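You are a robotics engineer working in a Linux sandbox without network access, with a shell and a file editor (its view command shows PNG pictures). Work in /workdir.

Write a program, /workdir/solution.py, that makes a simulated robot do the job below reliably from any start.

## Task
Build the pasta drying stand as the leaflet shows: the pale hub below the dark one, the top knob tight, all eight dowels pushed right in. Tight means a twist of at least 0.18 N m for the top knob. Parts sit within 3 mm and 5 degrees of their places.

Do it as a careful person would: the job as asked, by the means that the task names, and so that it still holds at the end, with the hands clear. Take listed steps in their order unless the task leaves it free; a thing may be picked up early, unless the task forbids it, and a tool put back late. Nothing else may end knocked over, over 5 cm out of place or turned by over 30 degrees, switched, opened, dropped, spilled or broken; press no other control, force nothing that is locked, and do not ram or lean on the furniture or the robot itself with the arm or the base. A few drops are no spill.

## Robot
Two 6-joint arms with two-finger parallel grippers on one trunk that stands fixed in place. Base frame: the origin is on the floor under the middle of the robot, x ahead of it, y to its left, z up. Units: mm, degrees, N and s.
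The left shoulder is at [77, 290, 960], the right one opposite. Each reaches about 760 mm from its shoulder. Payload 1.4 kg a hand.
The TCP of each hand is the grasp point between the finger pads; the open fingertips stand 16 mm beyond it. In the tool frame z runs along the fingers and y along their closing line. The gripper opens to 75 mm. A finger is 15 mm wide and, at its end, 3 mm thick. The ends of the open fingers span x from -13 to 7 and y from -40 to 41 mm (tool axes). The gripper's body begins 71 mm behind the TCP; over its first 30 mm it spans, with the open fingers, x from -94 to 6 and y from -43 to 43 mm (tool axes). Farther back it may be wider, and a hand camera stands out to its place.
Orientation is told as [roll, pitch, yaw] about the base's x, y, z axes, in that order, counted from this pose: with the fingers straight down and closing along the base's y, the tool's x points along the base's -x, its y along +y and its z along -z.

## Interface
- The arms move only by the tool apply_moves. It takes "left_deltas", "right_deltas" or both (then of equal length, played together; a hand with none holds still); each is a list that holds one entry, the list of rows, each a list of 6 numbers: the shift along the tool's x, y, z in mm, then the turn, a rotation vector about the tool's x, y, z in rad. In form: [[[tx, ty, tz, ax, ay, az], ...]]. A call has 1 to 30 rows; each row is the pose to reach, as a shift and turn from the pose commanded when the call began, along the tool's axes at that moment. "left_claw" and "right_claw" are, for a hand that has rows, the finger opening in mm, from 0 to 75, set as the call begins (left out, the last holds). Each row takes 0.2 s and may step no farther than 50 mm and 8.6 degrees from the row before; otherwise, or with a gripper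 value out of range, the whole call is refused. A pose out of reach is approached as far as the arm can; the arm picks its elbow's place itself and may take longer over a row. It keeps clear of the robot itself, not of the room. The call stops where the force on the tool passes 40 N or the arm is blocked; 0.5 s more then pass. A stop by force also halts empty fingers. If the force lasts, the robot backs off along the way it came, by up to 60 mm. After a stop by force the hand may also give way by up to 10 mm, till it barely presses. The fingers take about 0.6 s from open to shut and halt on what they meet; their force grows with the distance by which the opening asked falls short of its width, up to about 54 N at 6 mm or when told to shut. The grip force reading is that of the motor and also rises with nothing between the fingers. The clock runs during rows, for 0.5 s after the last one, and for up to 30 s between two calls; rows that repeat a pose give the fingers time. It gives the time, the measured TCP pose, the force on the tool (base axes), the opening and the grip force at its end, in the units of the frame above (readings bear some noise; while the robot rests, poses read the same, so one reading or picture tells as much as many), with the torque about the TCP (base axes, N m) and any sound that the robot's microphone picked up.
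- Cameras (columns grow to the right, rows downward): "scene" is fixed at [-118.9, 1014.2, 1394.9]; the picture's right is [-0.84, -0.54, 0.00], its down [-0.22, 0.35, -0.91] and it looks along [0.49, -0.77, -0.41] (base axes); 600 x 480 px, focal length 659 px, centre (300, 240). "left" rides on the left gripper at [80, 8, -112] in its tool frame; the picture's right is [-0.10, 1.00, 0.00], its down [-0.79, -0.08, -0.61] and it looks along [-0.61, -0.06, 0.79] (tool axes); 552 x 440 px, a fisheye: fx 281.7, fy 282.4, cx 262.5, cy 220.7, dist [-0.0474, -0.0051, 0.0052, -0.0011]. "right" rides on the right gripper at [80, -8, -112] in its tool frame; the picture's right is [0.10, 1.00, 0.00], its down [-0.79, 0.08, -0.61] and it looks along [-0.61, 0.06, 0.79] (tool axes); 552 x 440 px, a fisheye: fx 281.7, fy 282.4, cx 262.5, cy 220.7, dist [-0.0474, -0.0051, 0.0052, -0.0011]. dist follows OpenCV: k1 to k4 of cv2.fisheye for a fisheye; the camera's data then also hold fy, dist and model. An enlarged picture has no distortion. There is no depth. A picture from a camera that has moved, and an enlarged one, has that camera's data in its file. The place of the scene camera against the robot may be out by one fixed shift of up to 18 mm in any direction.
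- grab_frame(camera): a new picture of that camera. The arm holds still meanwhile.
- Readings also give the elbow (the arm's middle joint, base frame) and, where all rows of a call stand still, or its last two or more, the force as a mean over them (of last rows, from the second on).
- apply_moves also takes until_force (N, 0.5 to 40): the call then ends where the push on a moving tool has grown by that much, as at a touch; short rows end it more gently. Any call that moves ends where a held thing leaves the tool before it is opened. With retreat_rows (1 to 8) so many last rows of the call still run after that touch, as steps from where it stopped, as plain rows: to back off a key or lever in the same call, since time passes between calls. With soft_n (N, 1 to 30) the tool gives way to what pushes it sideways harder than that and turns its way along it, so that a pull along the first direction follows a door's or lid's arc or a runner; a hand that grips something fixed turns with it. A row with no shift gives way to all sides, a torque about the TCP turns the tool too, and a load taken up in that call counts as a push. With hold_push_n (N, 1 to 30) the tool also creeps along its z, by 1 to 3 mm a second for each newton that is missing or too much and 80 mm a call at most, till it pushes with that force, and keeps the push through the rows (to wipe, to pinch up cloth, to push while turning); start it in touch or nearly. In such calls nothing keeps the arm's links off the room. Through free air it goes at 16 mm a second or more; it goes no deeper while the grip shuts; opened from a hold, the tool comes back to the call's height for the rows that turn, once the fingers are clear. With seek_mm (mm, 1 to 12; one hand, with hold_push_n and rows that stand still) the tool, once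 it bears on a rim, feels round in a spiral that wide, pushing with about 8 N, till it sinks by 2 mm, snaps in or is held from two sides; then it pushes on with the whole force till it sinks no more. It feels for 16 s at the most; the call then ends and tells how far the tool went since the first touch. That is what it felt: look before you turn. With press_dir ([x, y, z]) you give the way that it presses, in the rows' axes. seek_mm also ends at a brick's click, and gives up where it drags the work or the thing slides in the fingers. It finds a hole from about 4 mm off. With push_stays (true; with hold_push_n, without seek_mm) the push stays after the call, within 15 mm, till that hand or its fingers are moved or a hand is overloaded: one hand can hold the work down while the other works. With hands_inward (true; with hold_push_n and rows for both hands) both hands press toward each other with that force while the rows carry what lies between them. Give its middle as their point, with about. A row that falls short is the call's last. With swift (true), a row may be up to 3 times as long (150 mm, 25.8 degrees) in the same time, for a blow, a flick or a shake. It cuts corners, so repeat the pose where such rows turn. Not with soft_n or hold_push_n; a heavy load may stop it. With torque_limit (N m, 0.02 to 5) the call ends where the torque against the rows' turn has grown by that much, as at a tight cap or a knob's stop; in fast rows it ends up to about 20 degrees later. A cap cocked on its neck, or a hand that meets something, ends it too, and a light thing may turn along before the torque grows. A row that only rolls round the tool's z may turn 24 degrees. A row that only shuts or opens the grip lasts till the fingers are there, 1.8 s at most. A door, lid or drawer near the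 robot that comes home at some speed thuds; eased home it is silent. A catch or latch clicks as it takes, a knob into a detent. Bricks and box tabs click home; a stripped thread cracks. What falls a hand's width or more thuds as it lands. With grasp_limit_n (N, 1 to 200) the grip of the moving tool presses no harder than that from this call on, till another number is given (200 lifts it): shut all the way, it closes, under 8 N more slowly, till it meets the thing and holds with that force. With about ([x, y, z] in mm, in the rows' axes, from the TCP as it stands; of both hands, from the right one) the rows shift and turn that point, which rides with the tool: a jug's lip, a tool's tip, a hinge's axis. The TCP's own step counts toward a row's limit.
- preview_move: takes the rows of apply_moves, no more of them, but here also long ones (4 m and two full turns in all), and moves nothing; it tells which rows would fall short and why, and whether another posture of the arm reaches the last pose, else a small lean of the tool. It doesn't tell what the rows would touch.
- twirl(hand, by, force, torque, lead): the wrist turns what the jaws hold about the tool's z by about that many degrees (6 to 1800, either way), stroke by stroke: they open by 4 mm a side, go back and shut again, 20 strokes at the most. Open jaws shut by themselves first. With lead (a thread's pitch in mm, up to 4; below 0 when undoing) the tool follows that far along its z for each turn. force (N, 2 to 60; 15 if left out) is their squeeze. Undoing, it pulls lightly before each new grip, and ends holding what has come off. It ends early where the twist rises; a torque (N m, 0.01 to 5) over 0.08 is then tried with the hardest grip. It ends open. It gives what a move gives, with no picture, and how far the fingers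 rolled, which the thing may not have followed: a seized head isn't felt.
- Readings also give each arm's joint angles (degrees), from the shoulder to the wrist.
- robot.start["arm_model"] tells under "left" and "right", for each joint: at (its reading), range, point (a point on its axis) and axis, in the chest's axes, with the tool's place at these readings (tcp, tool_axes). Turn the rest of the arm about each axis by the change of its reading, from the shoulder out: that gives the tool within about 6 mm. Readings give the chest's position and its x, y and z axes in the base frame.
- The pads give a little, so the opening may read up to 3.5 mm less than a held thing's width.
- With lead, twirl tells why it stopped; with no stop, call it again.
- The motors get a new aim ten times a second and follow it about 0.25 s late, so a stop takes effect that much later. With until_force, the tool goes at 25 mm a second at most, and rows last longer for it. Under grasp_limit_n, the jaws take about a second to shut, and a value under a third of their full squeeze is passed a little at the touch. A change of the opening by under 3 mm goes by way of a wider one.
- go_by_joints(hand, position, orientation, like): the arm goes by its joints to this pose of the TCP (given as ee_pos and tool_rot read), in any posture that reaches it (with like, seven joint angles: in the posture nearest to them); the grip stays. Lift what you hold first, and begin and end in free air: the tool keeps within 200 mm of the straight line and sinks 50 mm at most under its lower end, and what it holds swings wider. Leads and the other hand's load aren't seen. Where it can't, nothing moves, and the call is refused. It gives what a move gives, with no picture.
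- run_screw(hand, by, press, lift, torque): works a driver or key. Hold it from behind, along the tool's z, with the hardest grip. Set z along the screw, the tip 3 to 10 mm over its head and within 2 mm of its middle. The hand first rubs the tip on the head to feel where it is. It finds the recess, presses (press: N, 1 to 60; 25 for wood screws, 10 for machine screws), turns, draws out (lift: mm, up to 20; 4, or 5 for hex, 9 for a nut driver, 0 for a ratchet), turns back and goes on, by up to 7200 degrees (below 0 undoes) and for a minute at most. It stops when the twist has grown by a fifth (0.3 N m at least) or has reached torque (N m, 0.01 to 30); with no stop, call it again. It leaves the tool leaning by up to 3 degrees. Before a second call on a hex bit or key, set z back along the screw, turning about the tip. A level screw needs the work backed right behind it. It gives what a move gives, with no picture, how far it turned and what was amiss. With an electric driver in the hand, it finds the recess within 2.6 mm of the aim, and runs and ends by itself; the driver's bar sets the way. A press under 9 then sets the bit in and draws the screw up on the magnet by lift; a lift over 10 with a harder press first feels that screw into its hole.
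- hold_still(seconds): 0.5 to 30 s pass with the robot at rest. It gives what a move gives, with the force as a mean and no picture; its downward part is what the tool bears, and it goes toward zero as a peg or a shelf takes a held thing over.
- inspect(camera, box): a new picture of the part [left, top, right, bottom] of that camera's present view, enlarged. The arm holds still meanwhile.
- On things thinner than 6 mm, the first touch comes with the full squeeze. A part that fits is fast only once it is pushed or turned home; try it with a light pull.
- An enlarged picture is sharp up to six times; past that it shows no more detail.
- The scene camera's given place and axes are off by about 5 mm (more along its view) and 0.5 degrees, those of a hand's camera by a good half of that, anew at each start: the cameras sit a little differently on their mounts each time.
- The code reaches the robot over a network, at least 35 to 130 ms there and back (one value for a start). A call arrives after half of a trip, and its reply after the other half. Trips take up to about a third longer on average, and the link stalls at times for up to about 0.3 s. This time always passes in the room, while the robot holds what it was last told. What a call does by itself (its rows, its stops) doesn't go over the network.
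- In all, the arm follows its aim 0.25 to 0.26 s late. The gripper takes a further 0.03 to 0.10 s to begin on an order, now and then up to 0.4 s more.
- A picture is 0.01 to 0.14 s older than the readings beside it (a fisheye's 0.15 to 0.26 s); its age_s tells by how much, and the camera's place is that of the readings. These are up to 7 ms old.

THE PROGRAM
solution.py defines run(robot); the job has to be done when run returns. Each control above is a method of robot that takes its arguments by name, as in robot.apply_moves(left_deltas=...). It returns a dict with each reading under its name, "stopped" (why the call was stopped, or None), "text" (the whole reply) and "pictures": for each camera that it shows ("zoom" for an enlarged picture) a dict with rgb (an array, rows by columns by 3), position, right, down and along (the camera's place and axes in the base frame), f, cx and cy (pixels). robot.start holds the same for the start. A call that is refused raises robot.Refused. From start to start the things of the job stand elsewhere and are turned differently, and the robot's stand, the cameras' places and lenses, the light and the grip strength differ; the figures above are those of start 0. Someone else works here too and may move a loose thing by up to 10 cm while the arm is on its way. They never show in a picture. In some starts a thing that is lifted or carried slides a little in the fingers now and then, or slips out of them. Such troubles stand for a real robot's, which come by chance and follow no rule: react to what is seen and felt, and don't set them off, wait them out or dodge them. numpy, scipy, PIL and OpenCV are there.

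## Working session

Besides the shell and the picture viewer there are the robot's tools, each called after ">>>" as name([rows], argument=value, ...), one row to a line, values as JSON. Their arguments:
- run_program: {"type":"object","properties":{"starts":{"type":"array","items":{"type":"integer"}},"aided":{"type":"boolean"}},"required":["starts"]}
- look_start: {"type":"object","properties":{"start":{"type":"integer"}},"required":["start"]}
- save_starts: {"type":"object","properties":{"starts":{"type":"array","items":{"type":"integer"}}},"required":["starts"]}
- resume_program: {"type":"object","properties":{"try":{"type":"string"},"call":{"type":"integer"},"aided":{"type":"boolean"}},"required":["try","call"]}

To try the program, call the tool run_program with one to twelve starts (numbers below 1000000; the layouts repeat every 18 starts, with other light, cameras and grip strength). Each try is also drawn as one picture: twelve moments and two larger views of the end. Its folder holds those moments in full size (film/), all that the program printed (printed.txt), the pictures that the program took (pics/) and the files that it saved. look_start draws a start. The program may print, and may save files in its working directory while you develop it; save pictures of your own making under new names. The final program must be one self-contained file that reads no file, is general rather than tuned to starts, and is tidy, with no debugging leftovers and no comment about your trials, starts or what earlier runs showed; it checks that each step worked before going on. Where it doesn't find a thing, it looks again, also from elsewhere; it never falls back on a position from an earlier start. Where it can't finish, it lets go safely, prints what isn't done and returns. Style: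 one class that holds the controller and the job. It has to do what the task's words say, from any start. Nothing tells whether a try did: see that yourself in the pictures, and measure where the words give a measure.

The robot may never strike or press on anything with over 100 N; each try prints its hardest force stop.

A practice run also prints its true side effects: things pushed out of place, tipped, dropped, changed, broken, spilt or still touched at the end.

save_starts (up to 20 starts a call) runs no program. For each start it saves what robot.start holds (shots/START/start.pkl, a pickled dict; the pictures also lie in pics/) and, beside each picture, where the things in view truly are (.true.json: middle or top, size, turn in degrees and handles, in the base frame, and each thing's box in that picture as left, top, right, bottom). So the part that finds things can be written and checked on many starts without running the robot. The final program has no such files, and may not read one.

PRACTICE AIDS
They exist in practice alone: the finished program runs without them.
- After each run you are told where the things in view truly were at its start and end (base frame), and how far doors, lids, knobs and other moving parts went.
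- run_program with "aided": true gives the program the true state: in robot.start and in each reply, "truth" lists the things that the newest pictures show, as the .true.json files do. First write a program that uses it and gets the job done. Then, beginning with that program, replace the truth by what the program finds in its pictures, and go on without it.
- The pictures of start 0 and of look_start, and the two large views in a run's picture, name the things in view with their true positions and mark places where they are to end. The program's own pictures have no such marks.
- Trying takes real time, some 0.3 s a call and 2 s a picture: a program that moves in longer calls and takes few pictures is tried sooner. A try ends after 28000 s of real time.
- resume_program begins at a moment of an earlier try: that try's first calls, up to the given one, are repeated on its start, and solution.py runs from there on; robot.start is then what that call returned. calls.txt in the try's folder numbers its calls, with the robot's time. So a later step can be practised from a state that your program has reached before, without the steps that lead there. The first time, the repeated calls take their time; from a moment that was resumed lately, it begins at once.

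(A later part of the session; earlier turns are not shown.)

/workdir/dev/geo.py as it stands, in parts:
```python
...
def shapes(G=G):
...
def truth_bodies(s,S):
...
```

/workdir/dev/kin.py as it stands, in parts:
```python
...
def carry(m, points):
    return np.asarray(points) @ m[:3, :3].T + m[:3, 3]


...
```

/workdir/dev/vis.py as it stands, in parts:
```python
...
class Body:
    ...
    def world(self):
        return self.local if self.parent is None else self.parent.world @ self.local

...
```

```bash
cd /workdir; cat dev/kin.py; cat dev/vis.py
```

```text
import numpy as np
from scipy.spatial.transform import Rotation

SIDE = {"left": -1.0, "right": 1.0}
DOWN = np.diag([-1.0, 1.0, -1.0])
JOINT_LOW = np.array([-148.0, -88.0, 2.0, -88.0, 2.0, -118.0])
JOINT_HIGH = np.array([173.0, 118.0, 175.0, 88.0, 178.0, 118.0])


def rot(axis, deg):
    c, s = np.cos(np.radians(deg)), np.sin(np.radians(deg))
    i, j = ((1, 2), (2, 0), (0, 1))["xyz".index(axis)]
    m = np.eye(4)
    m[i, i] = m[j, j] = c
    m[i, j], m[j, i] = -s, s
    return m


def shift(x=0.0, y=0.0, z=0.0):
    m = np.eye(4)
    m[:3, 3] = x, y, z
    return m


def pose(rotation, position):
    m = np.eye(4)
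    m[:3, :3], m[:3, 3] = rotation, position
    return m


def inv(m):
    return pose(m[:3, :3].T, -m[:3, :3].T @ m[:3, 3])


def twist(m):
    return np.r_[m[:3, 3], Rotation.from_matrix(m[:3, :3]).as_rotvec()]


def untwist(v):
    return pose(Rotation.from_rotvec(v[3:]).as_matrix(), v[:3])


def carry(m, points):
    return np.asarray(points) @ m[:3, :3].T + m[:3, 3]


FLANGE = pose([[0, 0, 1], [0, 1, 0], [-1, 0, 0]], [166.3, 0, -44])


def links(hand, q):
    s = SIDE[hand]
    steps = (shift(60, -300 * s, 960) @ rot("z", s * q[0]), shift(20) @ rot("y", q[1]),
             shift(z=264) @ rot("y", q[2] - 90), shift(245, 0, 60) @ rot("y", q[3]),
             shift(74) @ rot("z", -s * (q[4] - 90)), rot("x", s * q[5]), FLANGE)
    frames = [steps[0]]
    for step in steps[1:]:
        frames.append(frames[-1] @ step)
    return frames


def forward(hand, q):
    return links(hand, q)[-1]


def inverse(hand, tool):
    s = SIDE[hand]
    flange = tool @ inv(FLANGE)
    w = flange[:3, 3] - [60, -300 * s, 960]
    q1 = np.degrees(np.arctan2(w[1], w[0]))
    r = rot("z", -q1)[:3, :3] @ flange[:3, :3]
    pitch, yaw = np.arctan2(-r[2, 0], r[0, 0]), np.arcsin(np.clip(r[1, 0], -1, 1))
    roll = np.arctan2(-r[1, 2], r[1, 1])
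    u, v = np.hypot(w[0], w[1]) - 20 - 74 * np.cos(pitch), w[2] + 74 * np.sin(pitch)
    a, b, d = 264.0, np.hypot(245, 60), np.hypot(u, v)
    if not abs(a - b) + 1 < d < a + b - 0.01:
        return None
    q2 = np.degrees(np.arctan2(u, v) - np.arccos((a * a + d * d - b * b) / (2 * a * d)))
    q3 = 180 - np.degrees(np.arccos((a * a + b * b - d * d) / (2 * a * b)) - np.arctan2(60, 245))
    return np.array([s * q1, q2, q3, np.degrees(pitch) - q2 - q3 + 90, 90 - s * np.degrees(yaw), s * np.degrees(roll)])


def read_pose(reply, hand):
    r = Rotation.from_euler("xyz", reply[hand + "_tool_rot"], degrees=True).as_matrix()
    return pose(r @ DOWN, reply[hand + "_ee_pos"])


def read_joints(reply, hand):
    return np.delete(np.array(reply[hand + "_joint angles"], float), 2)


def rpy(m):
    return Rotation.from_matrix(m[:3, :3] @ DOWN).as_euler("xyz", degrees=True)
import cv2
from scipy.spatial import ConvexHull
from kin import *


def unit(v):
    v = np.asarray(v, float)
    return v / np.maximum(np.linalg.norm(v, axis=-1, keepdims=True), 1e-12)


def dot(a, b):
    return (a * b).sum(-1)


def adjoint(m):
    r, (x, y, z) = m[:3, :3], m[:3, 3]
    return np.block([[r, np.array([[0, -z, y], [z, 0, -x], [-y, x, 0]]) @ r], [np.zeros((3, 3)), r]])


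def polygon(radius, sides, phase=0.0):
    a = np.radians(phase + 360.0 / sides * np.arange(sides))
    return radius * np.c_[np.cos(a), np.sin(a)]


def rectangle(width, height):
    return np.array([[1, 1], [-1, 1], [-1, -1], [1, -1]]) * [width / 2, height / 2]


class Shape:
    """A part as the cameras see it: points along its rounded edges, and convex solids that hide things."""
    CORNER, RIM, FLANK = range(3)

    def __init__(self, colour, step=2.0):
        self.colour, self.step = colour, step
        self.rows, self.solids, self.hulls = np.zeros((0, 15)), [], []

    def add(self, at, centre, tangent, n1, n2, radius, kind):
        n = len(centre)
        vectors = [np.broadcast_to(v, (n, 3)) @ at[:3, :3].T for v in (tangent, n1, n2)]
        extra = np.tile([radius, kind, list(COLOURS).index(self.colour)], (n, 1))
        self.rows = np.vstack([self.rows, np.hstack([carry(at, centre), *vectors, extra])])

    def line(self, at, a, b, n1, n2, radius, kind):
        a, b, n1, n2 = (np.asarray(v, float) for v in (a, b, n1, n2))
        length = np.linalg.norm(b - a)
        count = max(int(length / self.step), 4)
        along = np.linspace(1.2 / length, 1 - 1.2 / length, count)[:, None]
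        inset = radius * (n1 + n2) / (1 + n1 @ n2) if kind == self.CORNER else 0
        self.add(at, a + along * (b - a) - inset, unit(b - a), n1, n2, radius, kind)

    def hull(self, points, inset=0.0):
        """Adds the convex solid round some points."""
        planes = np.unique(ConvexHull(points).equations.round(4), axis=0)
        self.solids.append(np.c_[planes[:, :3], -planes[:, 3] - inset])
        self.hulls.append(np.asarray(points, float))
        return self

    def solid(self, outline, z0, z1, at=np.eye(4), inset=0.0):
        return self.hull(carry(at, np.vstack([np.c_[outline, np.full(len(outline), z)] for z in (z0, z1)])), inset)

    def prism(self, outline, z0, z1, bevel=0.5, at=np.eye(4), convex=True):
        outline = np.asarray(outline, float)
        d = unit(np.roll(outline, -1, 0) - outline)
        for i, (a, b) in enumerate(zip(outline, np.roll(outline, -1, 0))):
            n, before = [d[i, 1], -d[i, 0], 0], [d[i - 1, 1], -d[i - 1, 0], 0]
            self.line(at, [*a, z0], [*b, z0], n, [0, 0, -1], bevel, self.CORNER)
            self.line(at, [*a, z1], [*b, z1], n, [0, 0, 1], bevel, self.CORNER)
            self.line(at, [*a, z0], [*a, z1], n, before, bevel, self.CORNER)
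        return self.solid(outline, z0, z1, at, 0.3 * bevel) if convex else self

    def circle(self, radius):
        ring = np.c_[polygon(1.0, max(int(6.3 * radius / self.step), 28))]
        return np.c_[ring, np.zeros(len(ring))], np.c_[-ring[:, 1], ring[:, 0], np.zeros(len(ring))]

    def cylinder(self, radius, z0, z1, bevels=(0.5, 0.5), at=np.eye(4)):
        out, tangent = self.circle(radius)
        for z, up, bevel in ((z0, -1, bevels[0]), (z1, 1, bevels[1])):
            self.add(at, out * (radius - bevel) + [0, 0, z - up * bevel], tangent, out, [0, 0, up], bevel, self.CORNER)
        ends = [0, 0, z0 + bevels[0]], [0, 0, z1 - bevels[1]]
        for a, b in (ends, ends[::-1]):
            self.line(at, a, b, [0, 0, 0], [0, 0, 0], radius, self.FLANK)
        return self.solid(polygon(radius, 12), z0 + bevels[0] / 3, z1 - bevels[1] / 3, at)

    def round_hole(self, radius, at):
        out, tangent = self.circle(radius)
        self.add(at, out * radius, tangent, [0, 0, 1], -out, 0.0, self.RIM)
        return self

    def square_hole(self, width, at):
        corners = np.c_[rectangle(width, width), np.zeros(4)]
        for a, b in zip(corners, np.roll(corners, -1, 0)):
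            self.line(at, a, b, [0, 0, 1], -unit(a + b), 0.0, self.RIM)
        return self

    def outline(self, eye):
        """The edge points that face an eye: places, tangents, the way out of the material, colours, creases."""
        centre, tangent, n1, n2 = (self.rows[:, i:i + 3] for i in (0, 3, 6, 9))
        radius, kind = self.rows[:, 12], self.rows[:, 13]
        ray = eye - centre
        across = ray - dot(ray, tangent)[:, None] * tangent
        side = unit(np.cross(tangent, ray))
        a, b = dot(unit(ray), n1), dot(unit(ray), n2)
        corner, rim, flank = (kind == k for k in (self.CORNER, self.RIM, self.FLANK))
        side *= np.where(dot(side, np.where(rim[:, None], n2, n1 + n2)) < 0, -1, 1)[:, None]
        crease = corner & (a > 0) & (b > 0)
        near = (radius / np.maximum(np.linalg.norm(across, axis=1), radius + 1e-6))[:, None]
        out = np.where(crease[:, None], unit(n1 + n2), side * np.sqrt(1 - near ** 2) + unit(across) * near)
        keep = flank | rim & (a > 0.15) | corner & (np.maximum(a, b) > 0) & ~(
            crease & ((radius > 1.6) | (np.minimum(a, b) < 0.08)))
        points = centre + radius[:, None] * out
        return points[keep], tangent[keep], side[keep], self.rows[keep, 14].astype(int), crease[keep]

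    def hides(self, points, eye, margin):
        """Which of the points lie behind the solids, grown by a margin, as seen from an eye."""
        hidden = np.zeros(len(points), bool)
        for planes in self.solids:
            start = points @ planes[:, :3].T - planes[:, 3] - margin
            end = planes[:, :3] @ eye - planes[:, 3] - margin
            cut = start / np.where(np.abs(start - end) < 1e-9, 1e-9, start - end)
            enter = np.where(start > 0, np.where(end > 0, 2.0, cut), 0.0).max(1)
            leave = np.where((start <= 0) & (end > 0), cut, 1.0).min(1)
            hidden |= enter < leave
        return hidden


class Body:
    """A frame whose pose, relative to its parent, is known within `slack` (mm and degrees, own axes)."""

    def __init__(self, name, shape=None, local=np.eye(4), parent=None, slack=None):
        self.name, self.shape, self.local, self.parent, self.slack = name, shape, local, parent, slack

    @property
    def world(self):
        return self.local if self.parent is None else self.parent.world @ self.local

    def chain(self):
        return [self] + (self.parent.chain() if self.parent else [])

    def hang(self, parent, world=None):
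        world = self.world if world is None else world
        self.parent, self.local = parent, world if parent is None else inv(parent.world) @ world


class View:
    """One picture, taken by the camera that the body `camera` stands for."""

    def __init__(self, picture, camera, balance=np.ones(3)):
        self.camera, self.picture = camera, picture
        self.focal = np.array([picture["f"], picture.get("fy", picture["f"])])
        self.centre = np.array([picture["cx"], picture["cy"]]) - PIXEL
        self.dist = picture.get("dist") if picture.get("model") == "fisheye" else None
        self.levels = [cv2.GaussianBlur((picture["rgb"] * balance).astype(np.float32), (0, 0), 0.7)]
        self.size = np.array(picture["rgb"].shape[1::-1])

    def project(self, points):
        """Pixels of points given in the camera's axes."""
        if self.dist is None:
            return points[:, :2] / np.maximum(points[:, 2:], 1.0) * self.focal + self.centre
        r = np.maximum(np.hypot(points[:, 0], points[:, 1]), 1e-9)
        angle = np.arctan2(r, points[:, 2])
        bent = angle * np.polyval(np.r_[self.dist[::-1], 1], np.minimum(angle, 1.4) ** 2)
        return points[:, :2] * (bent / r)[:, None] * self.focal + self.centre

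    def pixels(self, world_points):
        return self.project(carry(inv(self.camera.world), world_points))

    def contains(self, pixels, border=2.0):
        inside = ((pixels > border) & (pixels < self.size - 1 - border)).all(-1)
        if self.dist is not None:
            inside &= np.linalg.norm((pixels - self.centre) / self.focal, axis=-1) < 0.98
        return inside

    def sample(self, pixels, level=0):
        while len(self.levels) <= level:
            self.levels.append(cv2.pyrDown(self.levels[-1]))
        return cv2.remap(self.levels[level], (pixels / 2 ** level).astype(np.float32), None, cv2.INTER_LINEAR,
                         borderMode=cv2.BORDER_REPLICATE)


PIXEL = 0.5
TABLE_RGB = np.array([78.6, 95.0, 111.0])
# Hue (degrees, in the plane of log red/green and log blue/green) and the saturation from which a colour counts.
COLOURS = {"wood": (-58, 0.13), "dark": (-42, 0.10), "green": (-151, 0.2), "red": (-6, 0.4), "blue": (140, 0.36),
           "white": (0, -1), "steel": (0, -1), "hand": (0, -1), "table": (140, 0.06)}
HUES = np.array(list(COLOURS.values()), np.float32)


def likeness(rgb, colour):
    """How well pixels match a colour (its index in COLOURS), from 0 to 1."""
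    green = rgb[..., 1] + 3
    a, b = np.log((rgb[..., 0] + 3) / green), np.log((rgb[..., 2] + 3) / green)
    hue, least = np.radians(HUES[colour, 0]), HUES[colour, 1]
    along, across = a * np.cos(hue) + b * np.sin(hue), b * np.cos(hue) - a * np.sin(hue)
    tinted = np.clip((along - least) / 0.1, 0, 1) * np.exp(-(across / (0.08 + 0.35 * np.abs(along))) ** 4)
    bright = np.clip((green - 70) / 40, 0, 1)
    shade = np.where(colour == list(COLOURS).index("hand"), 1 - bright, bright)
    return np.where(least > 0, tinted, np.exp(-((a * a + b * b) / 0.15 ** 2) ** 2) * shade)


def white_balance(picture):
    """Gains that give the table its known colour."""
    view = View(picture, Body("camera", local=camera_pose(picture)))
    x, y = np.meshgrid(np.arange(330, 700, 6.0), np.arange(-450, 450, 6.0))
    pixels = view.pixels(np.c_[x.ravel(), y.ravel(), np.full(x.size, 740.0)])
    rgb = view.sample(pixels[view.contains(pixels)][:, None])[:, 0]
    rgb = rgb[(rgb[:, 2] > 1.1 * rgb[:, 0]) & (rgb[:, 2] > 45)]
    gains = TABLE_RGB / np.median(rgb, 0) if len(rgb) > 50 else np.ones(3)
    return gains / gains[1]


def visible(view, body, blockers, limit=700):
    """The body's edge points that the view should show."""
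    to_body = inv(body.world) @ view.camera.world
    eye = to_body[:3, 3]
    points, tangent, side, colour, crease = body.shape.outline(eye)
    seen = carry(inv(to_body), points)
    keep = np.flatnonzero((seen[:, 2] > 20) & view.contains(view.project(seen)))
    keep = keep[::len(keep) // limit + 1]
    for other in [body] + [b for b in blockers if b is not body]:
        if len(keep):
            m = inv(other.world) @ body.world
            lifted = points[keep] + unit(eye - points[keep]) * 0.6 + side[keep] * 0.15
            keep = keep[~other.shape.hides(carry(m, lifted), carry(m, eye), -0.1)]
    m = inv(to_body)
    return seen[keep], tangent[keep] @ m[:3, :3].T, side[keep] @ m[:3, :3].T, colour[keep], crease[keep]


def measure(view, edge, reach):
    """Looks across each edge point for the edge in the picture, within about `reach` mm.

    Gives how far off it lies (mm), its weight, and how that changes as the point moves (camera's axes)."""
    points, tangent, side, colour, crease = edge
    here = view.project(points)
    slopes = np.stack([view.project(points + 0.01 * e) - here for e in np.eye(3)], -1) / 0.01
    along = unit(np.einsum("nij,nj->ni", slopes, tangent))
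    across = np.c_[-along[:, 1], along[:, 0]]
    gradient = np.einsum("ni,nij->nj", across, slopes)
    flip = np.where(dot(gradient, side) < 0, -1, 1)[:, None]
    across, gradient = across * flip, gradient * flip
    scale = np.linalg.norm(gradient, axis=1)
    stride = max(np.median(scale) * reach / 9, 0.7)
    level = int(np.clip(np.log2(stride / 0.9), 0, 4))
    steps = np.arange(-14, 15) * stride
    grid = here[:, None] + steps[:, None] * across[:, None]
    profile = sum(view.sample(grid + along[:, None] * k * 1.5 * 2 ** level, level) for k in (-1, 0, 1)) / 3
    rise = np.linalg.norm(profile[:, 2:] - profile[:, :-2], axis=2)
    contrast = rise / (profile[:, 1:-1].mean(2) + 20)
    mid = rise[:, 2:-2]
    peak = (mid >= rise[:, 1:-3]) & (mid > rise[:, 3:-1]) & view.contains(grid[:, 3:-3])
    bend = np.minimum(rise[:, 1:-3] + rise[:, 3:-1] - 2 * mid, -1e-6)
    offset = (steps[3:-3] + stride * np.clip((rise[:, 1:-3] - rise[:, 3:-1]) / (2 * bend), -0.5, 0.5)) / scale[:, None]
    like = likeness(profile, colour[:, None])
    inner = np.maximum(like[:, :-6], like[:, 1:-5])
    inner = np.where(crease[:, None], inner * np.maximum(like[:, 6:], like[:, 5:-1]), inner)
    strength = np.clip((contrast[:, 2:-2] - 0.03) / 0.2, 0, 1) ** 0.5 * inner * peak
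    span = np.maximum(reach, 2.5 / scale)
    best = (strength * np.exp(-(offset / span[:, None]) ** 2 * 1.5)).argmax(1)
    rows = np.arange(len(best))
    return offset[rows, best], strength[rows, best] * np.where(crease, 0.5, 1), gradient / scale[:, None], scale


def align(view, bodies, blockers, frame, slack, reach):
    """Moves a frame so that the bodies' outline, shifted as a whole by up to `reach` mm, covers their colours."""
    edges = [visible(view, b, blockers, 250) for b in bodies]
    points, _, side, colour, crease = (np.concatenate(column) for column in zip(*edges))
    points, side, colour = points[~crease], side[~crease], colour[~crease]
    if len(points) < 12:
        return 0.0
    here = view.project(points)
    outward = view.project(points + side) - here
    scale = np.median(np.linalg.norm(outward, axis=1))
    level = int(np.clip(np.log2(scale * reach / 14), 0, 4))
    view.sample(here[:, None], level)
    maps = np.zeros((len(COLOURS), *view.levels[level].shape[:2]), np.float32)
    for c in np.unique(colour):
        maps[c] = likeness(view.levels[level], c)
    span = int(scale * reach / 2 ** level) + 1
    shifts = np.stack(np.meshgrid(*[np.arange(-span, span + 1)] * 2), -1).reshape(-1, 2)
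    pick = np.arange(0, len(points), len(points) // 400 + 1)
    score = np.zeros(len(shifts))
    for sign in (1, -1):
        at = np.rint(here[pick] / 2 ** level - sign * unit(outward[pick]) * max(1.5, 1.5 * scale / 2 ** level))
        at = at.astype(int)[:, None] + shifts
        score += sign * maps[colour[pick, None], np.clip(at[..., 1], 0, maps.shape[1] - 1),
                             np.clip(at[..., 0], 0, maps.shape[2] - 1)].mean(0)
    best = (score * (1 - 0.15 * dot(shifts, shifts) / span ** 2)).argmax()
    slopes = np.stack([view.project(points + 0.01 * e) - here for e in np.eye(3)], -1).reshape(-1, 3) / 0.01
    own = np.c_[slopes, np.cross(np.repeat(points, 2, 0), slopes)] @ adjoint(inv(view.camera.world) @ frame.world)
    own *= -1 if frame in view.camera.chain() else 1
    prior = np.asarray(slack, float) * np.repeat([1, np.pi / 180], 3) + 1e-7
    weight = 1 / (len(points) * (1.5 * scale) ** 2)
    wanted = np.tile(shifts[best] * 2 ** level, len(points))
    frame.local = frame.local @ untwist(np.linalg.solve(weight * own.T @ own + np.diag(prior ** -2.0),
                                                        weight * own.T @ wanted))
    return score[best]


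def fit(views, bodies, blockers, slack, reaches, trace=None):
    """Moves the frames named in `slack` until the bodies' edges lie on those in the views.

    Gives for each body the share and the number of its edge points that were met, and the frames' covariance."""
    free = list(slack)
    prior = np.concatenate([np.asarray(slack[b], float) * np.repeat([1, np.pi / 180], 3) for b in free]) + 1e-7
    first = [b.local for b in free]
    for reach in reaches:
        blocks = []
        for view in views:
            for body in bodies:
                edge = visible(view, body, blockers)
                if len(edge[0]) < 4:
                    continue
                offset, weight, normal, scale = measure(view, edge, reach)
                own = np.c_[normal, np.cross(edge[0], normal)]
                jacobian = np.zeros((len(own), 6 * len(free)))
                for i, frame in enumerate(free):
                    sign = (frame in body.chain()) - (frame in view.camera.chain())
                    if sign:
                        jacobian[:, 6 * i:6 * i + 6] = sign * own @ adjoint(inv(view.camera.world) @ frame.world)
                blocks.append((body, offset, weight, jacobian, scale, view, edge))
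        if not blocks:
            return {b: (0.0, 0) for b in bodies}, np.diag(prior ** 2)
        offset, weight, jacobian, scale = (np.concatenate([b[i] for b in blocks]) for i in (1, 2, 3, 4))
        noise = np.hypot(np.hypot(0.12, 0.35 / scale), reach / 8)
        moved = np.concatenate([twist(inv(f) @ b.local) for f, b in zip(first, free)])
        step = np.zeros(len(prior))
        for width in (4, 3, 2, 2, 2):
            w = weight / (1 + ((offset - jacobian @ step) / (width * noise)) ** 2) ** 2 / (noise ** 2 * 12)
            information = (jacobian.T * w) @ jacobian + np.diag(prior ** -2.0)
            step = np.linalg.solve(information, (jacobian.T * w) @ offset - moved / prior ** 2)
        for i, frame in enumerate(free):
            frame.local = frame.local @ untwist(step[6 * i:6 * i + 6])
    met = {b: np.zeros(2) for b in bodies}
    for body, offset, weight, jacobian, scale, view, edge in blocks:
        left = offset - jacobian @ step
        good = (np.abs(left) < np.hypot(0.35, 0.8 / scale)) & (weight > 0.1)
        met[body] += good[~edge[4]].sum(), (~edge[4]).sum()
        if trace is not None:
            trace.append((body, view, edge, left, weight, good, jacobian, scale))
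    return {b: (m[0] / max(m[1], 1), int(m[0])) for b, m in met.items()}, np.linalg.inv(information)


def camera_pose(picture):
    u, _, v = np.linalg.svd(np.c_[picture["right"], picture["down"], picture["along"]])
    return pose(u @ v, picture["position"])
```

```bash
cd /workdir; cat dev/geo.py; cat dev/exp2.py; cat dev/t7.py
```

```text
from vis import *
G=dict(bar_l=260,bar_w=44,bar_h=30,bar_b=0.5,notch=44.6,notch_d=15,mort=20.6,drill_x=100,drill_r=4.6,
 ten_w=20,ten_l=28,ten_b=1,body_w=26,body_l=160,body_b=1,up_w=17,up_l=105,up_b=1,stud_r=3,stud_l=14,
 hub_w=56,hub_h=28,hub_b=0.3,pbore=17.6,dbore=17.6,hole_r=5.7,sp_r=15,sp_h=40,sp_b=0.5,sbore=17.6,disc_r=23,disc_h=10,disc_b=.5,cbore=17.6,
 head_r=16,head_h=16,head_b=4,head_b0=1,neck_r=11,neck_h=14,neck_b=1,shaft_r=4,grip_r=8,grip_l=40,grip_b=4,grip_b0=2,blk_w=50,blk_h=30,blk_r=5,dow_r=5,dow_l=160,dow_b=1,
 f0z=16,f0f=6.3,f0b=-2,f0i=0,f0o=3,f1z=-12,f1f=6.5,f1b=-22,f1i=1,f1o=8,f2f=6.5,f2b=-48,f2i=2.5,f2o=19)
def shapes(G=G):
    g=type('g',(),G); S={}
    L,H,N=g.bar_l/2,g.bar_h/2,g.notch/2
    d=H-g.notch_d
    prof=[[-L,-H],[L,-H],[L,H],[N,H],[N,d],[-N,d],[-N,H],[-L,H]]
    for name,at in (('foot',rot('x',90)),('cross',rot('x',-90))):
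        s=Shape('wood').prism(prof,-g.bar_w/2,g.bar_w/2,g.bar_b,at,convex=False)
        for p in ([[-L,-H],[L,-H],[L,d],[-L,d]],[[N,-H],[L,-H],[L,H],[N,H]],[[-L,-H],[-N,-H],[-N,H],[-L,H]]):
            s.solid(p,-g.bar_w/2,g.bar_w/2,at)
        S[name]=s
    S['foot'].square_hole(g.mort,shift(z=d)).round_hole(g.drill_r,shift(g.drill_x,0,H))
    S['cross'].square_hole(g.mort,shift(z=H))
    s=Shape('wood').prism(rectangle(g.ten_w,g.ten_w),-g.ten_l,0,g.ten_b).prism(rectangle(g.body_w,g.body_w),0,g.body_l,g.body_b).prism(rectangle(g.up_w,g.up_w),g.body_l,g.body_l+g.up_l,g.up_b)
    s.colour='steel'; s.cylinder(g.stud_r,g.body_l+g.up_l,g.body_l+g.up_l+g.stud_l)
    S['post']=s
    for name,col,ph,bore in (('pale','wood',45,g.pbore),('dark','dark',0,g.dbore)):
        s=Shape(col,1.5).prism(polygon(g.hub_w/2/np.cos(np.pi/8),8,22.5),-g.hub_h/2,g.hub_h/2,g.hub_b).square_hole(bore,shift(z=g.hub_h/2))
        for k in range(4): s.round_hole(g.hole_r,rot('z',ph+90*k)@shift(g.hub_w/2)@rot('y',90))
        S[name]=s
    S['spacer']=Shape('green',1.5).cylinder(g.sp_r,-g.sp_h/2,g.sp_h/2,(g.sp_b,)*2).square_hole(g.sbore,shift(z=g.sp_h/2))
    S['disc']=Shape('white',1.5).cylinder(g.disc_r,-g.disc_h/2,g.disc_h/2,(g.disc_b,)*2).square_hole(g.cbore,shift(z=g.disc_h/2))
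    S['knob']=Shape('red',1.5).cylinder(g.neck_r,0,g.neck_h,(g.neck_b,0.1)).cylinder(g.head_r,g.neck_h,g.neck_h+g.head_h,(g.head_b0,g.head_b))
    s=Shape('wood').cylinder(g.shaft_r,-70,70-g.grip_l); s.colour='blue'; s.cylinder(g.grip_r,70-g.grip_l,70,(g.grip_b0,g.grip_b))
    S['rod']=s
    S['block']=Shape('wood').prism(rectangle(g.blk_w,g.blk_w),0,g.blk_h).round_hole(g.blk_r,shift(z=g.blk_h))
    S['dowel']=Shape('wood').cylinder(g.dow_r,-g.dow_l/2,g.dow_l/2,(g.dow_b,)*2)
    for name,sg in (('fp',1),('fn',-1)):
        lv=[(g.f0z,g.f0f,g.f0b,g.f0i,g.f0o),(g.f1z,g.f1f,g.f1b,g.f1i,g.f1o),(-40,g.f2f,g.f2b,g.f2i,g.f2o),(-55,6,-94,3,25),(-66,6,-94,3,25)]
        R=[np.array([[f,sg*i,z],[f,sg*o,z],[b,sg*o,z],[b,sg*i,z]],float) for z,f,b,i,o in lv]
        s=Shape('hand',1.5)
        for k,(A,Bq) in enumerate(zip(R,R[1:])):
            s.hull(np.vstack([A,Bq]))
            if k>1: continue
            n=[unit(np.cross(Bq[j]-A[j],A[(j+1)%4]-A[j]))*sg for j in range(4)]
            for j in range(4):
                if j in (0,1,3): s.line(np.eye(4),A[j],Bq[j],n[j],n[j-1],0.3,0)
                if k==0 and j in (0,): s.line(np.eye(4),A[j]+[0,-sg*.7,0],A[(j+1)%4]+[0,sg*.7,0],n[j],[0,0,1],0.3,0)
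        S[name]=s
    S['palm']=Shape('hand').solid(rectangle(95,94),-85,-63,shift(-42)).solid(polygon(29,10),-195,-80,shift(-44))
    return S
NAMES={'drilled foot bar':'foot','cross bar':'cross','post':'post','lifting rod':'rod','pale hub':'pale','dark hub':'dark','spacer':'spacer','cover disc':'disc','dowel':'dowel'}
def truth_bodies(s,S):
    import json
    T={}
    for c in ['scene','left','right']:
        for t in json.load(open(f'/workdir/shots/{s%18}/pics/000_{c}.true.json'))['things']:
            T[(t['name'],tuple(t['centre']))]=t
    B=[]
    for t in T.values():
        n=NAMES.get(t['name'])
        if n is None: continue
        m=shift(*t['centre'])@rot('z',t['yaw'])
        if n=='post': m=m@rot('x',-90)@shift(z=-125.5)
        if n=='dowel': m=m@rot('x',90)
        B.append(Body(n,S[n],m))
        if n=='rod': B.append(Body('block',S['block'],m@shift(z=-78)))
    return B
def draw(view,bodies,blockers,k=1,trace=None):
    im=cv2.resize(np.ascontiguousarray(view.picture['rgb'][:,:,::-1]),None,fx=k,fy=k,interpolation=cv2.INTER_CUBIC)
    if trace is None:
        for b in bodies:
            e=visible(view,b,blockers)
            for p in view.project(e[0]): cv2.circle(im,tuple((((p+.5)*k-.5)*16).astype(int)),12,(0,255,0),-1,cv2.LINE_AA,4)
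    else:
        for body,v,e,left,w,good,*_ in trace:
            if v is view:
                for p,g in zip(view.project(e[0]),good): cv2.circle(im,tuple((((p+.5)*k-.5)*16).astype(int)),12,(0,255,0) if g else (255,0,255),-1,cv2.LINE_AA,4)
    return im
def load_pic(path):
    import json
    p=json.load(open(path+'.json'))
    p={k:(np.array(v) if isinstance(v,list) else v) for k,v in p.items()}
    p['rgb']=np.ascontiguousarray(cv2.imread(path+'.png')[:,:,::-1])
    return p

MOUNT={h:shift(80,8*sg,z)@pose(Rotation.from_matrix([[-0.0973*sg,-0.7872,-0.6089],[0.9953,-0.077*sg,-0.0596*sg],[0,-0.6118,0.791]]).as_matrix(),[0,0,0]) for h,sg,z in (('left',1,-112.9),('right',-1,-110.7))}
def hand_bodies(S,tool,w):
    return [Body('fp',S['fp'],shift(y=w/2),tool),Body('fn',S['fn'],shift(y=-w/2),tool),Body('palm',S['palm'],np.eye(4),tool)]

G.update(f0b=-2.95,f0o=3.45,f1z=-11.23,f1b=-29.2,f1i=1.17,f1o=8.16,f2b=-54,f2i=3.05,f2o=20.1)
G.update(bar_b=0.55,notch=44.7,mort=18.6,drill_r=4.3,ten_w=18,ten_l=28.5,ten_b=0.9,body_b=1.4,up_w=14,up_b=0.8,hub_b=0.5,pbore=14.5,dbore=14.5,sbore=14.6,cbore=14.6,hole_r=5.33,sp_r=15.8,head_r=16.9,head_h=14.5,head_b=5,neck_r=11.8,neck_h=16.9,blk_r=4.75,dow_b=1.4)
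G.update(bar_b=0.5,notch=44.7,mort=18.65,drill_x=105,drill_r=4.3,ten_w=18,ten_l=28.5,ten_b=0.8,body_b=1.7,up_w=14,up_b=0.5,hub_b=0.4,pbore=14.5,dbore=14.5,sbore=14.5,cbore=14.5,hole_r=5.32,sp_r=15.78,sp_b=.4,disc_b=.4,head_r=16.9,head_h=14,head_b=5,head_b0=.5,neck_r=12,neck_h=17,neck_b=1,stud_l=14.5,stud_r=2.8,grip_b0=1.5)
import sys, pickle
sys.path.insert(0,'/workdir/dev')
from geo import *
def tool(p,yaw=0,tilt=0):
    return shift(*p)@rot('z',yaw)@rot('y',-tilt)@pose(DOWN,[0,0,0])
def run(robot):
    log=[]
    def go(h,T):
        q=inverse(h,T)
        if q is None or (q<JOINT_LOW+1).any() or (q>JOINT_HIGH-1).any(): print('no',q); return None
        robot.go_by_joints(hand=h,position=T[:3,3].tolist(),orientation=rpy(T).tolist())
        return robot.hold_still(seconds=0.5)
    def zoom(h,r,p,half,tag):
        C=camera_pose(robot.grab_frame(camera=h)['pictures'][h]) if False else None
    def shot(h,r,pts,tag):
        g=robot.grab_frame(camera=h)['pictures'][h]
        v=View(g,Body('c',None,camera_pose(g)))
        Z=[]
        for p,half in pts:
            u=v.pixels(np.array([p],float))[0]
            u=np.clip(u,half,v.size-half)
            Z.append(robot.inspect(camera=h,box=[int(u[0]-half),int(u[1]-half),int(u[0]+half),int(u[1]+half)])['pictures']['zoom'])
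        log.append(dict(hand=h,r=r,pic=g,zooms=Z,tag=tag))
    go('left',tool([150,560,1000],70))
    h='right'
    for p,tag in (([379,-247,754],'pale'),([471,-268,754],'dark'),([491,4,760],'spacer'),([585,-464,745],'disc'),([336,-392,755],'knob'),([330,-175,753],'tenon'),([600,-157,753],'stud'),([373,22,755],'foot'),([376,122,770],'drill')):
        go(h,tool([p[0],p[1],930],0,5)) 
        for dx,yaw,tilt,z in ((30,0,0,830),(0,35 if p[1]>-300 else -35,20,830)):
            if tag=='disc' and yaw: continue
            if tag=='disc': dx=0
            r=go(h,tool([p[0]+dx,p[1],z],yaw,tilt))
            if r: shot(h,r,[(p,75)],tag)
        go(h,tool([p[0],p[1],930],0,5))
    # fingers
    r=go(h,tool([330,-300,1050],0,80))
    for w in (75,44,10,0):
        r=robot.apply_moves(right_deltas=[[[0]*6]*4],right_claw=w)
        g=robot.grab_frame(camera=h)['pictures'][h]
        Z=[robot.inspect(camera=h,box=[80,80,440,440])['pictures']['zoom']]
        log.append(dict(hand=h,r=r,pic=g,zooms=Z,tag='finger%d'%w))
    robot.apply_moves(right_deltas=[[[0]*6]*4],right_claw=75)
    for yaw,tilt in ((-35,0),(55,0)):
        r=go(h,tool([400,-300,900],yaw,tilt))
        g=robot.grab_frame(camera='scene')['pictures']['scene']
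        v=View(g,Body('c',None,camera_pose(g)))
        log.append(dict(hand='scene',r=r,pic=g,zooms=[],tag='side'))
    pickle.dump(log,open('log.pkl','wb'))
import sys,pickle
sys.path.insert(0,'/workdir/dev')
from geo import *
from scipy.optimize import least_squares
np.set_printoptions(precision=2,suppress=True,linewidth=200,floatmode='fixed',sign=' ')
D={**pickle.load(open('/workdir/dev/err8.pkl','rb')),**pickle.load(open('/workdir/dev/err12.pkl','rb'))}
K=np.array([1,1,1,57.3,57.3,57.3])
def grav(h,q):
    F=links(h,q); s=SIDE[h]
    ax=[F[0][:3,2]*s,F[1][:3,1],F[2][:3,1],F[3][:3,1],-s*F[4][:3,2],s*F[5][:3,0]]
    com=[(1,[0,0,132],1.3),(2,[122,0,55],1.0),(3,[55,0,40],.45),(4,[5,0,0],.4),(5,[70,0,0],.7)]
    t=np.zeros(6)
    for k,c,m in com:
        p=carry(F[k],c)
        for j in range(k+1): t[j]+=np.cross(p-F[j][:3,3],[0,0,-9.81*m])@ax[j]/1000
    return t
for name,use in (('off',[0]),('off+tool',[0,1]),('off+tool+grav',[0,1,2]),('off+tool+grav+base',[0,1,2,3]),('off+tool+back',[0,1,4]),('off+tool+grav+back',[0,1,2,4])):
  print(name); RR=[]
  for (s,h),R in D.items():
    Q=[inverse(h,r[0]) for r in R]; Gv=[grav(h,q) for q in Q]; Sg=[np.clip((inverse(h,r[4])-q)/0.3,-1,1) for r,q in zip(R,Q)]
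    def pred(x,i):
        x=x.reshape(5,6)*np.isin(np.arange(5),use)[:,None]
        return shift(0,0,900)@untwist(x[3]/K)@shift(0,0,-900)@forward(h,Q[i]+x[0]+x[2]*Gv[i]+x[4]*Sg[i])@untwist(x[1]/K)
    def res(x): return np.r_[np.concatenate([twist(inv(pred(x,i))@r[1])*K/[.7,.7,.7,.12,.12,.12] for i,r in enumerate(R)]),x/np.r_[[4]*6,1,1,1,.4,.4,.4,[.5]*6,2,2,2,.3,.3,.3,[.5]*6]]
    x=least_squares(res,np.zeros(30),loss='soft_l1').x
    E=np.array([twist(inv(pred(x,i))@r[1])*K for i,r in enumerate(R)]); RR.append(E)
    if len(use)==4 and 4 in use or name=='off+tool': print(s,h,*x.reshape(5,6)[use])
  print('   rms',np.vstack(RR).std(0),'mad',1.48*np.median(np.abs(np.vstack(RR)),0))
```

```bash
cd /workdir; cat start0/pics/000_scene.json; echo; cat shots/3/pics/000_scene.true.json | head -c 3000; echo; ls shots/3/pics; ls runs/007_start8; cat runs/007_start8/calls.txt | head -20
```

```text
{"position": [-118.9, 1014.2, 1394.9], "right": [-0.8437, -0.5368, 0.0], "down": [-0.2207, 0.3469, -0.9115], "along": [0.4894, -0.7691, -0.4112], "f": 659.4, "cx": 300.0, "cy": 240.0, "age_s": 0.042}
{"time_s": 0.0, "things": [{"name": "drilled foot bar", "centre": [442.0, 62.0, 755.0], "size": [260.0, 44.0, 30.0], "yaw": 168.0, "tilt": 0, "foot_top_z": [740.0, 770.0], "box": [160, 237, 307, 278]}, {"name": "cross bar", "centre": [540.0, 191.0, 755.0], "size": [260.0, 44.0, 30.0], "yaw": -178.0, "tilt": 0, "foot_top_z": [740.0, 770.0], "box": [195, 201, 321, 245]}, {"name": "post", "centre": [527.0, -168.0, 753.0], "size": [26.0, 26.0, 307.0], "yaw": -85.0, "tilt": 90, "foot_top_z": [740.0, 766.0], "box": [241, 280, 415, 346]}, {"name": "lifting rod", "centre": [498.0, -385.0, 818.0], "size": [16.0, 16.0, 140.0], "yaw": -143.0, "tilt": 0, "foot_top_z": [748.0, 888.0], "box": [397, 303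, 415, 395]}, {"name": "pale hub", "centre": [360.0, -260.0, 754.0], "size": [56.0, 56.0, 28.0], "yaw": 176.0, "tilt": 0, "foot_top_z": [740.0, 768.0], "box": [229, 350, 278, 398]}, {"name": "dowel", "centre": [416.0, 400.0, 757.0], "size": [10.0, 10.0, 160.0], "yaw": 175.0, "tilt": 90, "foot_top_z": [751.0, 763.0], "box": [170, 185, 184, 212]}, {"name": "dowel", "centre": [458.0, 396.0, 757.0], "size": [10.0, 10.0, 160.0], "yaw": 175.0, "tilt": 90, "foot_top_z": [751.0, 763.0], "box": [191, 189, 203, 209]}, {"name": "dowel", "centre": [499.0, 392.0, 757.0], "size": [10.0, 10.0, 160.0], "yaw": 175.0, "tilt": 90, "foot_top_z": [751.0, 763.0], "box": [205, 181, 222, 207]}, {"name": "dowel", "centre": [541.0, 388.0, 757.0], "size": [10.0, 10.0, 160.0], "yaw": 175.0, "tilt": 90, "foot_top_z": [751.0, 763.0], "box": [222, 179, 241, 204]}, {"name": "dark hub", "centre": [460.0, -286.0, 754.0], "size": [56.0, 56.0, 28.0], "yaw": -110.0, "tilt": 0, "foot_top_z": [740.0, 768.0], "box": [310, 342, 356, 387]}, {"name": "dowel", "centre": [583.0, 384.0, 757.0], "size": [10.0, 10.0, 160.0], "yaw": 175.0, "tilt": 90, "foot_top_z": [751.0, 763.0], "box": [239, 177, 259, 202]}, {"name": "dowel", "centre": [625.0, 380.0, 757.0], "size": [10.0, 10.0, 160.0], "yaw": 175.0, "tilt": 90, "foot_top_z": [751.0, 763.0], "box": [255, 175, 277, 200]}, {"name": "dowel", "centre": [667.0, 376.0, 757.0], "size": [10.0, 10.0, 160.0], "yaw": 175.0, "tilt": 90, "foot_top_z": [751.0, 763.0], "box": [271, 173, 294, 197]}, {"name": "dowel", "centre": [709.0, 372.0, 757.0], "size": [10.0, 10.0, 160.0], "yaw": 175.0, "tilt": 90, "foot_top_z": [751.0, 763.0], "box": [287, 171, 311, 195]}, {"name": "spacer", "centre": [538.0, -57.0, 760.0], "size": [31.0, 31.0, 40.0], "yaw": 47.0, "tilt": 0, "foot_top_z": [740.0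, 780.0], "box": [301, 257, 320, 287]}, {"name": "cover disc", "centre": [552.0, -274.0, 745.0], "size": [46.0, 46.0, 10.0], "yaw": -120.0, "tilt": 0, "foot_top_z": [740.0, 750.0], "box": [370, 333, 401, 360]}]}
000_left.json
000_left.png
000_left.true.json
000_right.json
000_right.png
000_right.true.json
000_scene.json
000_scene.png
000_scene.true.json
calls.txt
film
film.png
log.pkl
pics
printed.txt
solution.py
1 2.0 s go_by_joints
2 3.1 s hold_still
3 4.2 s go_by_joints
4 5.3 s hold_still
5 6.3 s go_by_joints
6 7.5 s hold_still
7 7.6 s grab_frame
8 7.7 s inspect
9 8.9 s go_by_joints
10 10.0 s hold_still
11 10.2 s grab_frame
12 10.3 s inspect
13 11.5 s go_by_joints
14 12.6 s hold_still
15 13.8 s go_by_joints
16 14.9 s hold_still
17 16.0 s go_by_joints
18 17.1 s hold_still
19 17.2 s grab_frame
20 17.4 s inspect
```

View /workdir/start0/pics/000_scene.png

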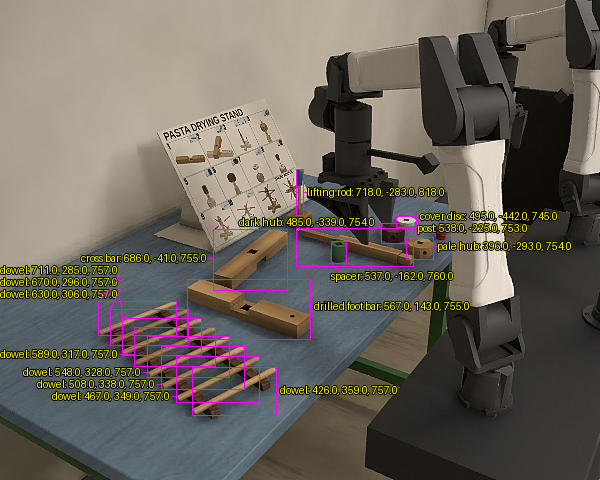

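```bash
cd /workdir; cat > dev/lay.py <<'E'
import json,sys
sys.path.insert(0,'/workdir/dev')
from geo import *
S=shapes()
im=np.full((3*560,6*330,3),255,np.uint8)
for s in range(18):
    B=truth_bodies(s,S)
    ox,oy=(s%6)*330,(s//6)*560
    def px(p): return np.c_[ox+(p[:,0]-100)*0.44,oy+280-p[:,1]*0.44].astype(np.int32)
    col=dict(foot=(0,100,200),cross=(0,170,230),post=(100,100,0),pale=(120,200,250),dark=(20,40,80),spacer=(0,160,0),disc=(180,180,180),rod=(255,0,0),block=(100,150,200),dowel=(50,120,180))
    for b in B:
        for h in b.shape.hulls:
            cv2.fillConvexPoly(im,cv2.convexHull(px(carry(b.world,h))),col[b.name])
    for y in (300,-300):
        a=np.linspace(-1.5,1.5,50); cv2.polylines(im,[px(np.c_[60+570*np.cos(a),y+570*np.sin(a)])],False,(200,200,200))
    for x in range(200,900,100): cv2.polylines(im,[px(np.array([[x,-10],[x,10]]))],False,(0,0,0))
    cv2.putText(im,str(s),(ox+5,oy+20),0,0.7,(0,0,0),2)
    d=sorted([b.world[:2,3].round().astype(int).tolist() for b in B if b.name=='dowel'])
    print(s,' '.join('%s(%d,%d,%d)'%(b.name,*b.world[:2,3],np.degrees(np.arctan2(*(b.world[1::-1,2] if b.name=='post' else b.world[1::-1,0])))) for b in sorted(B,key=lambda b:b.name) if b.name not in('dowel','block')),'dow',len(d),d[0],d[-1])
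cv2.imwrite('v/a.png',im)
E
python3 dev/lay.py
```

```text
0 cross(686,-41,-83) dark(485,-339,-63) disc(495,-442,14) foot(567,143,-180) pale(396,-293,-86) post(412,-222,0) rod(718,-283,-176) spacer(537,-162,55) dow 8 [426, 359] [711, 285]
1 cross(436,95,-71) dark(476,-239,100) disc(601,-187,124) foot(657,210,7) pale(367,-268,-178) post(373,-75,-6) rod(561,-275,-165) spacer(400,-342,-50) dow 8 [349, 386] [641, 423]
2 cross(501,231,3) dark(512,-270,-59) disc(653,-380,57) foot(547,51,-115) pale(392,-294,171) post(465,-185,13) rod(503,-366,-149) spacer(383,-64,-140) dow 8 [398, 394] [690, 425]
3 cross(540,191,-178) dark(460,-286,-110) disc(552,-274,-119) foot(442,62,168) pale(360,-260,176) post(401,-178,4) rod(498,-385,-143) spacer(538,-57,47) dow 8 [416, 400] [709, 372]
4 cross(614,360,84) dark(368,-236,83) disc(491,-309,165) foot(323,139,105) pale(268,-206,115) post(255,-47,-14) rod(480,-221,165) spacer(479,147,-103) dow 8 [252, 469] [546, 461]
5 cross(359,132,-103) dark(444,-207,-89) disc(435,-425,147) foot(428,-43,-178) pale(296,-216,-161) post(295,-119,-1) rod(451,-319,-166) spacer(311,-306,-117) dow 8 [291, 411] [579, 467]
6 cross(626,103,-19) dark(448,-312,-99) disc(504,-34,109) foot(357,34,108) pale(296,-240,-87) post(339,-153,0) rod(547,-321,144) spacer(638,-79,-158) dow 8 [446, 384] [710, 256]
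7 cross(647,41,-64) dark(427,-240,-122) disc(516,-230,-168) foot(385,23,-39) pale(312,-293,79) post(283,-166,6) rod(488,-349,175) spacer(351,-376,-87) dow 8 [294, 286] [568, 394]
8 cross(631,76,-114) dark(471,-268,-101) disc(585,-464,66) foot(373,22,88) pale(379,-247,-94) post(339,-174,3) rod(530,-349,-169) spacer(491,4,-138) dow 8 [386, 361] [679, 393]
9 cross(354,108,50) dark(366,-305,-78) disc(419,-56,90) foot(607,104,115) pale(239,-254,-107) post(269,-188,3) rod(531,-313,171) spacer(493,46,155) dow 8 [249, 341] [521, 454]
10 cross(579,78,175) dark(379,-319,-98) disc(356,-409,67) foot(485,-80,8) pale(248,-351,-64) post(275,-238,1) rod(458,-413,165) spacer(545,-324,136) dow 8 [252, 272] [517, 399]
11 cross(595,278,174) dark(479,-227,8) disc(667,-256,36) foot(476,99,-59) pale(375,-232,-169) post(381,-136,13) rod(570,-278,179) spacer(543,-355,-16) dow 8 [376, 415] [670, 412]
12 cross(510,205,-9) dark(463,-268,-96) disc(537,-53,-101) foot(645,80,-166) pale(335,-289,106) post(387,-177,-1) rod(569,-326,-141) spacer(408,81,-166) dow 8 [334, 366] [628, 369]
13 cross(325,94,80) dark(451,-207,34) disc(590,-31,155) foot(515,151,32) pale(312,-201,141) post(291,-104,0) rod(583,-283,150) spacer(511,-21,-110) dow 8 [381, 413] [669, 470]
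14 cross(455,130,7) dark(433,-390,-107) disc(353,-177,44) foot(493,-77,71) pale(332,-381,-58) post(406,-268,3) rod(586,-332,164) spacer(488,-520,-26) dow 8 [342, 305] [636, 284]
15 cross(518,-54,-96) dark(401,-361,-43) disc(522,-492,34) foot(364,-76,-86) pale(293,-365,-10) post(287,-246,-5) rod(573,-334,142) spacer(655,-258,47) dow 8 [421, 171] [708, 235]
16 cross(461,114,-3) dark(409,-301,99) disc(295,-103,-86) foot(534,-100,-8) pale(291,-400,77) post(339,-233,12) rod(532,-461,169) spacer(476,-383,65) dow 8 [354, 275] [640, 342]
17 cross(579,191,-90) dark(394,-160,-87) disc(337,15,-121) foot(351,187,-16) pale(325,-250,-88) post(248,-65,2) rod(437,-268,-176) spacer(276,-156,130) dow 8 [330, 520] [619, 466]
```

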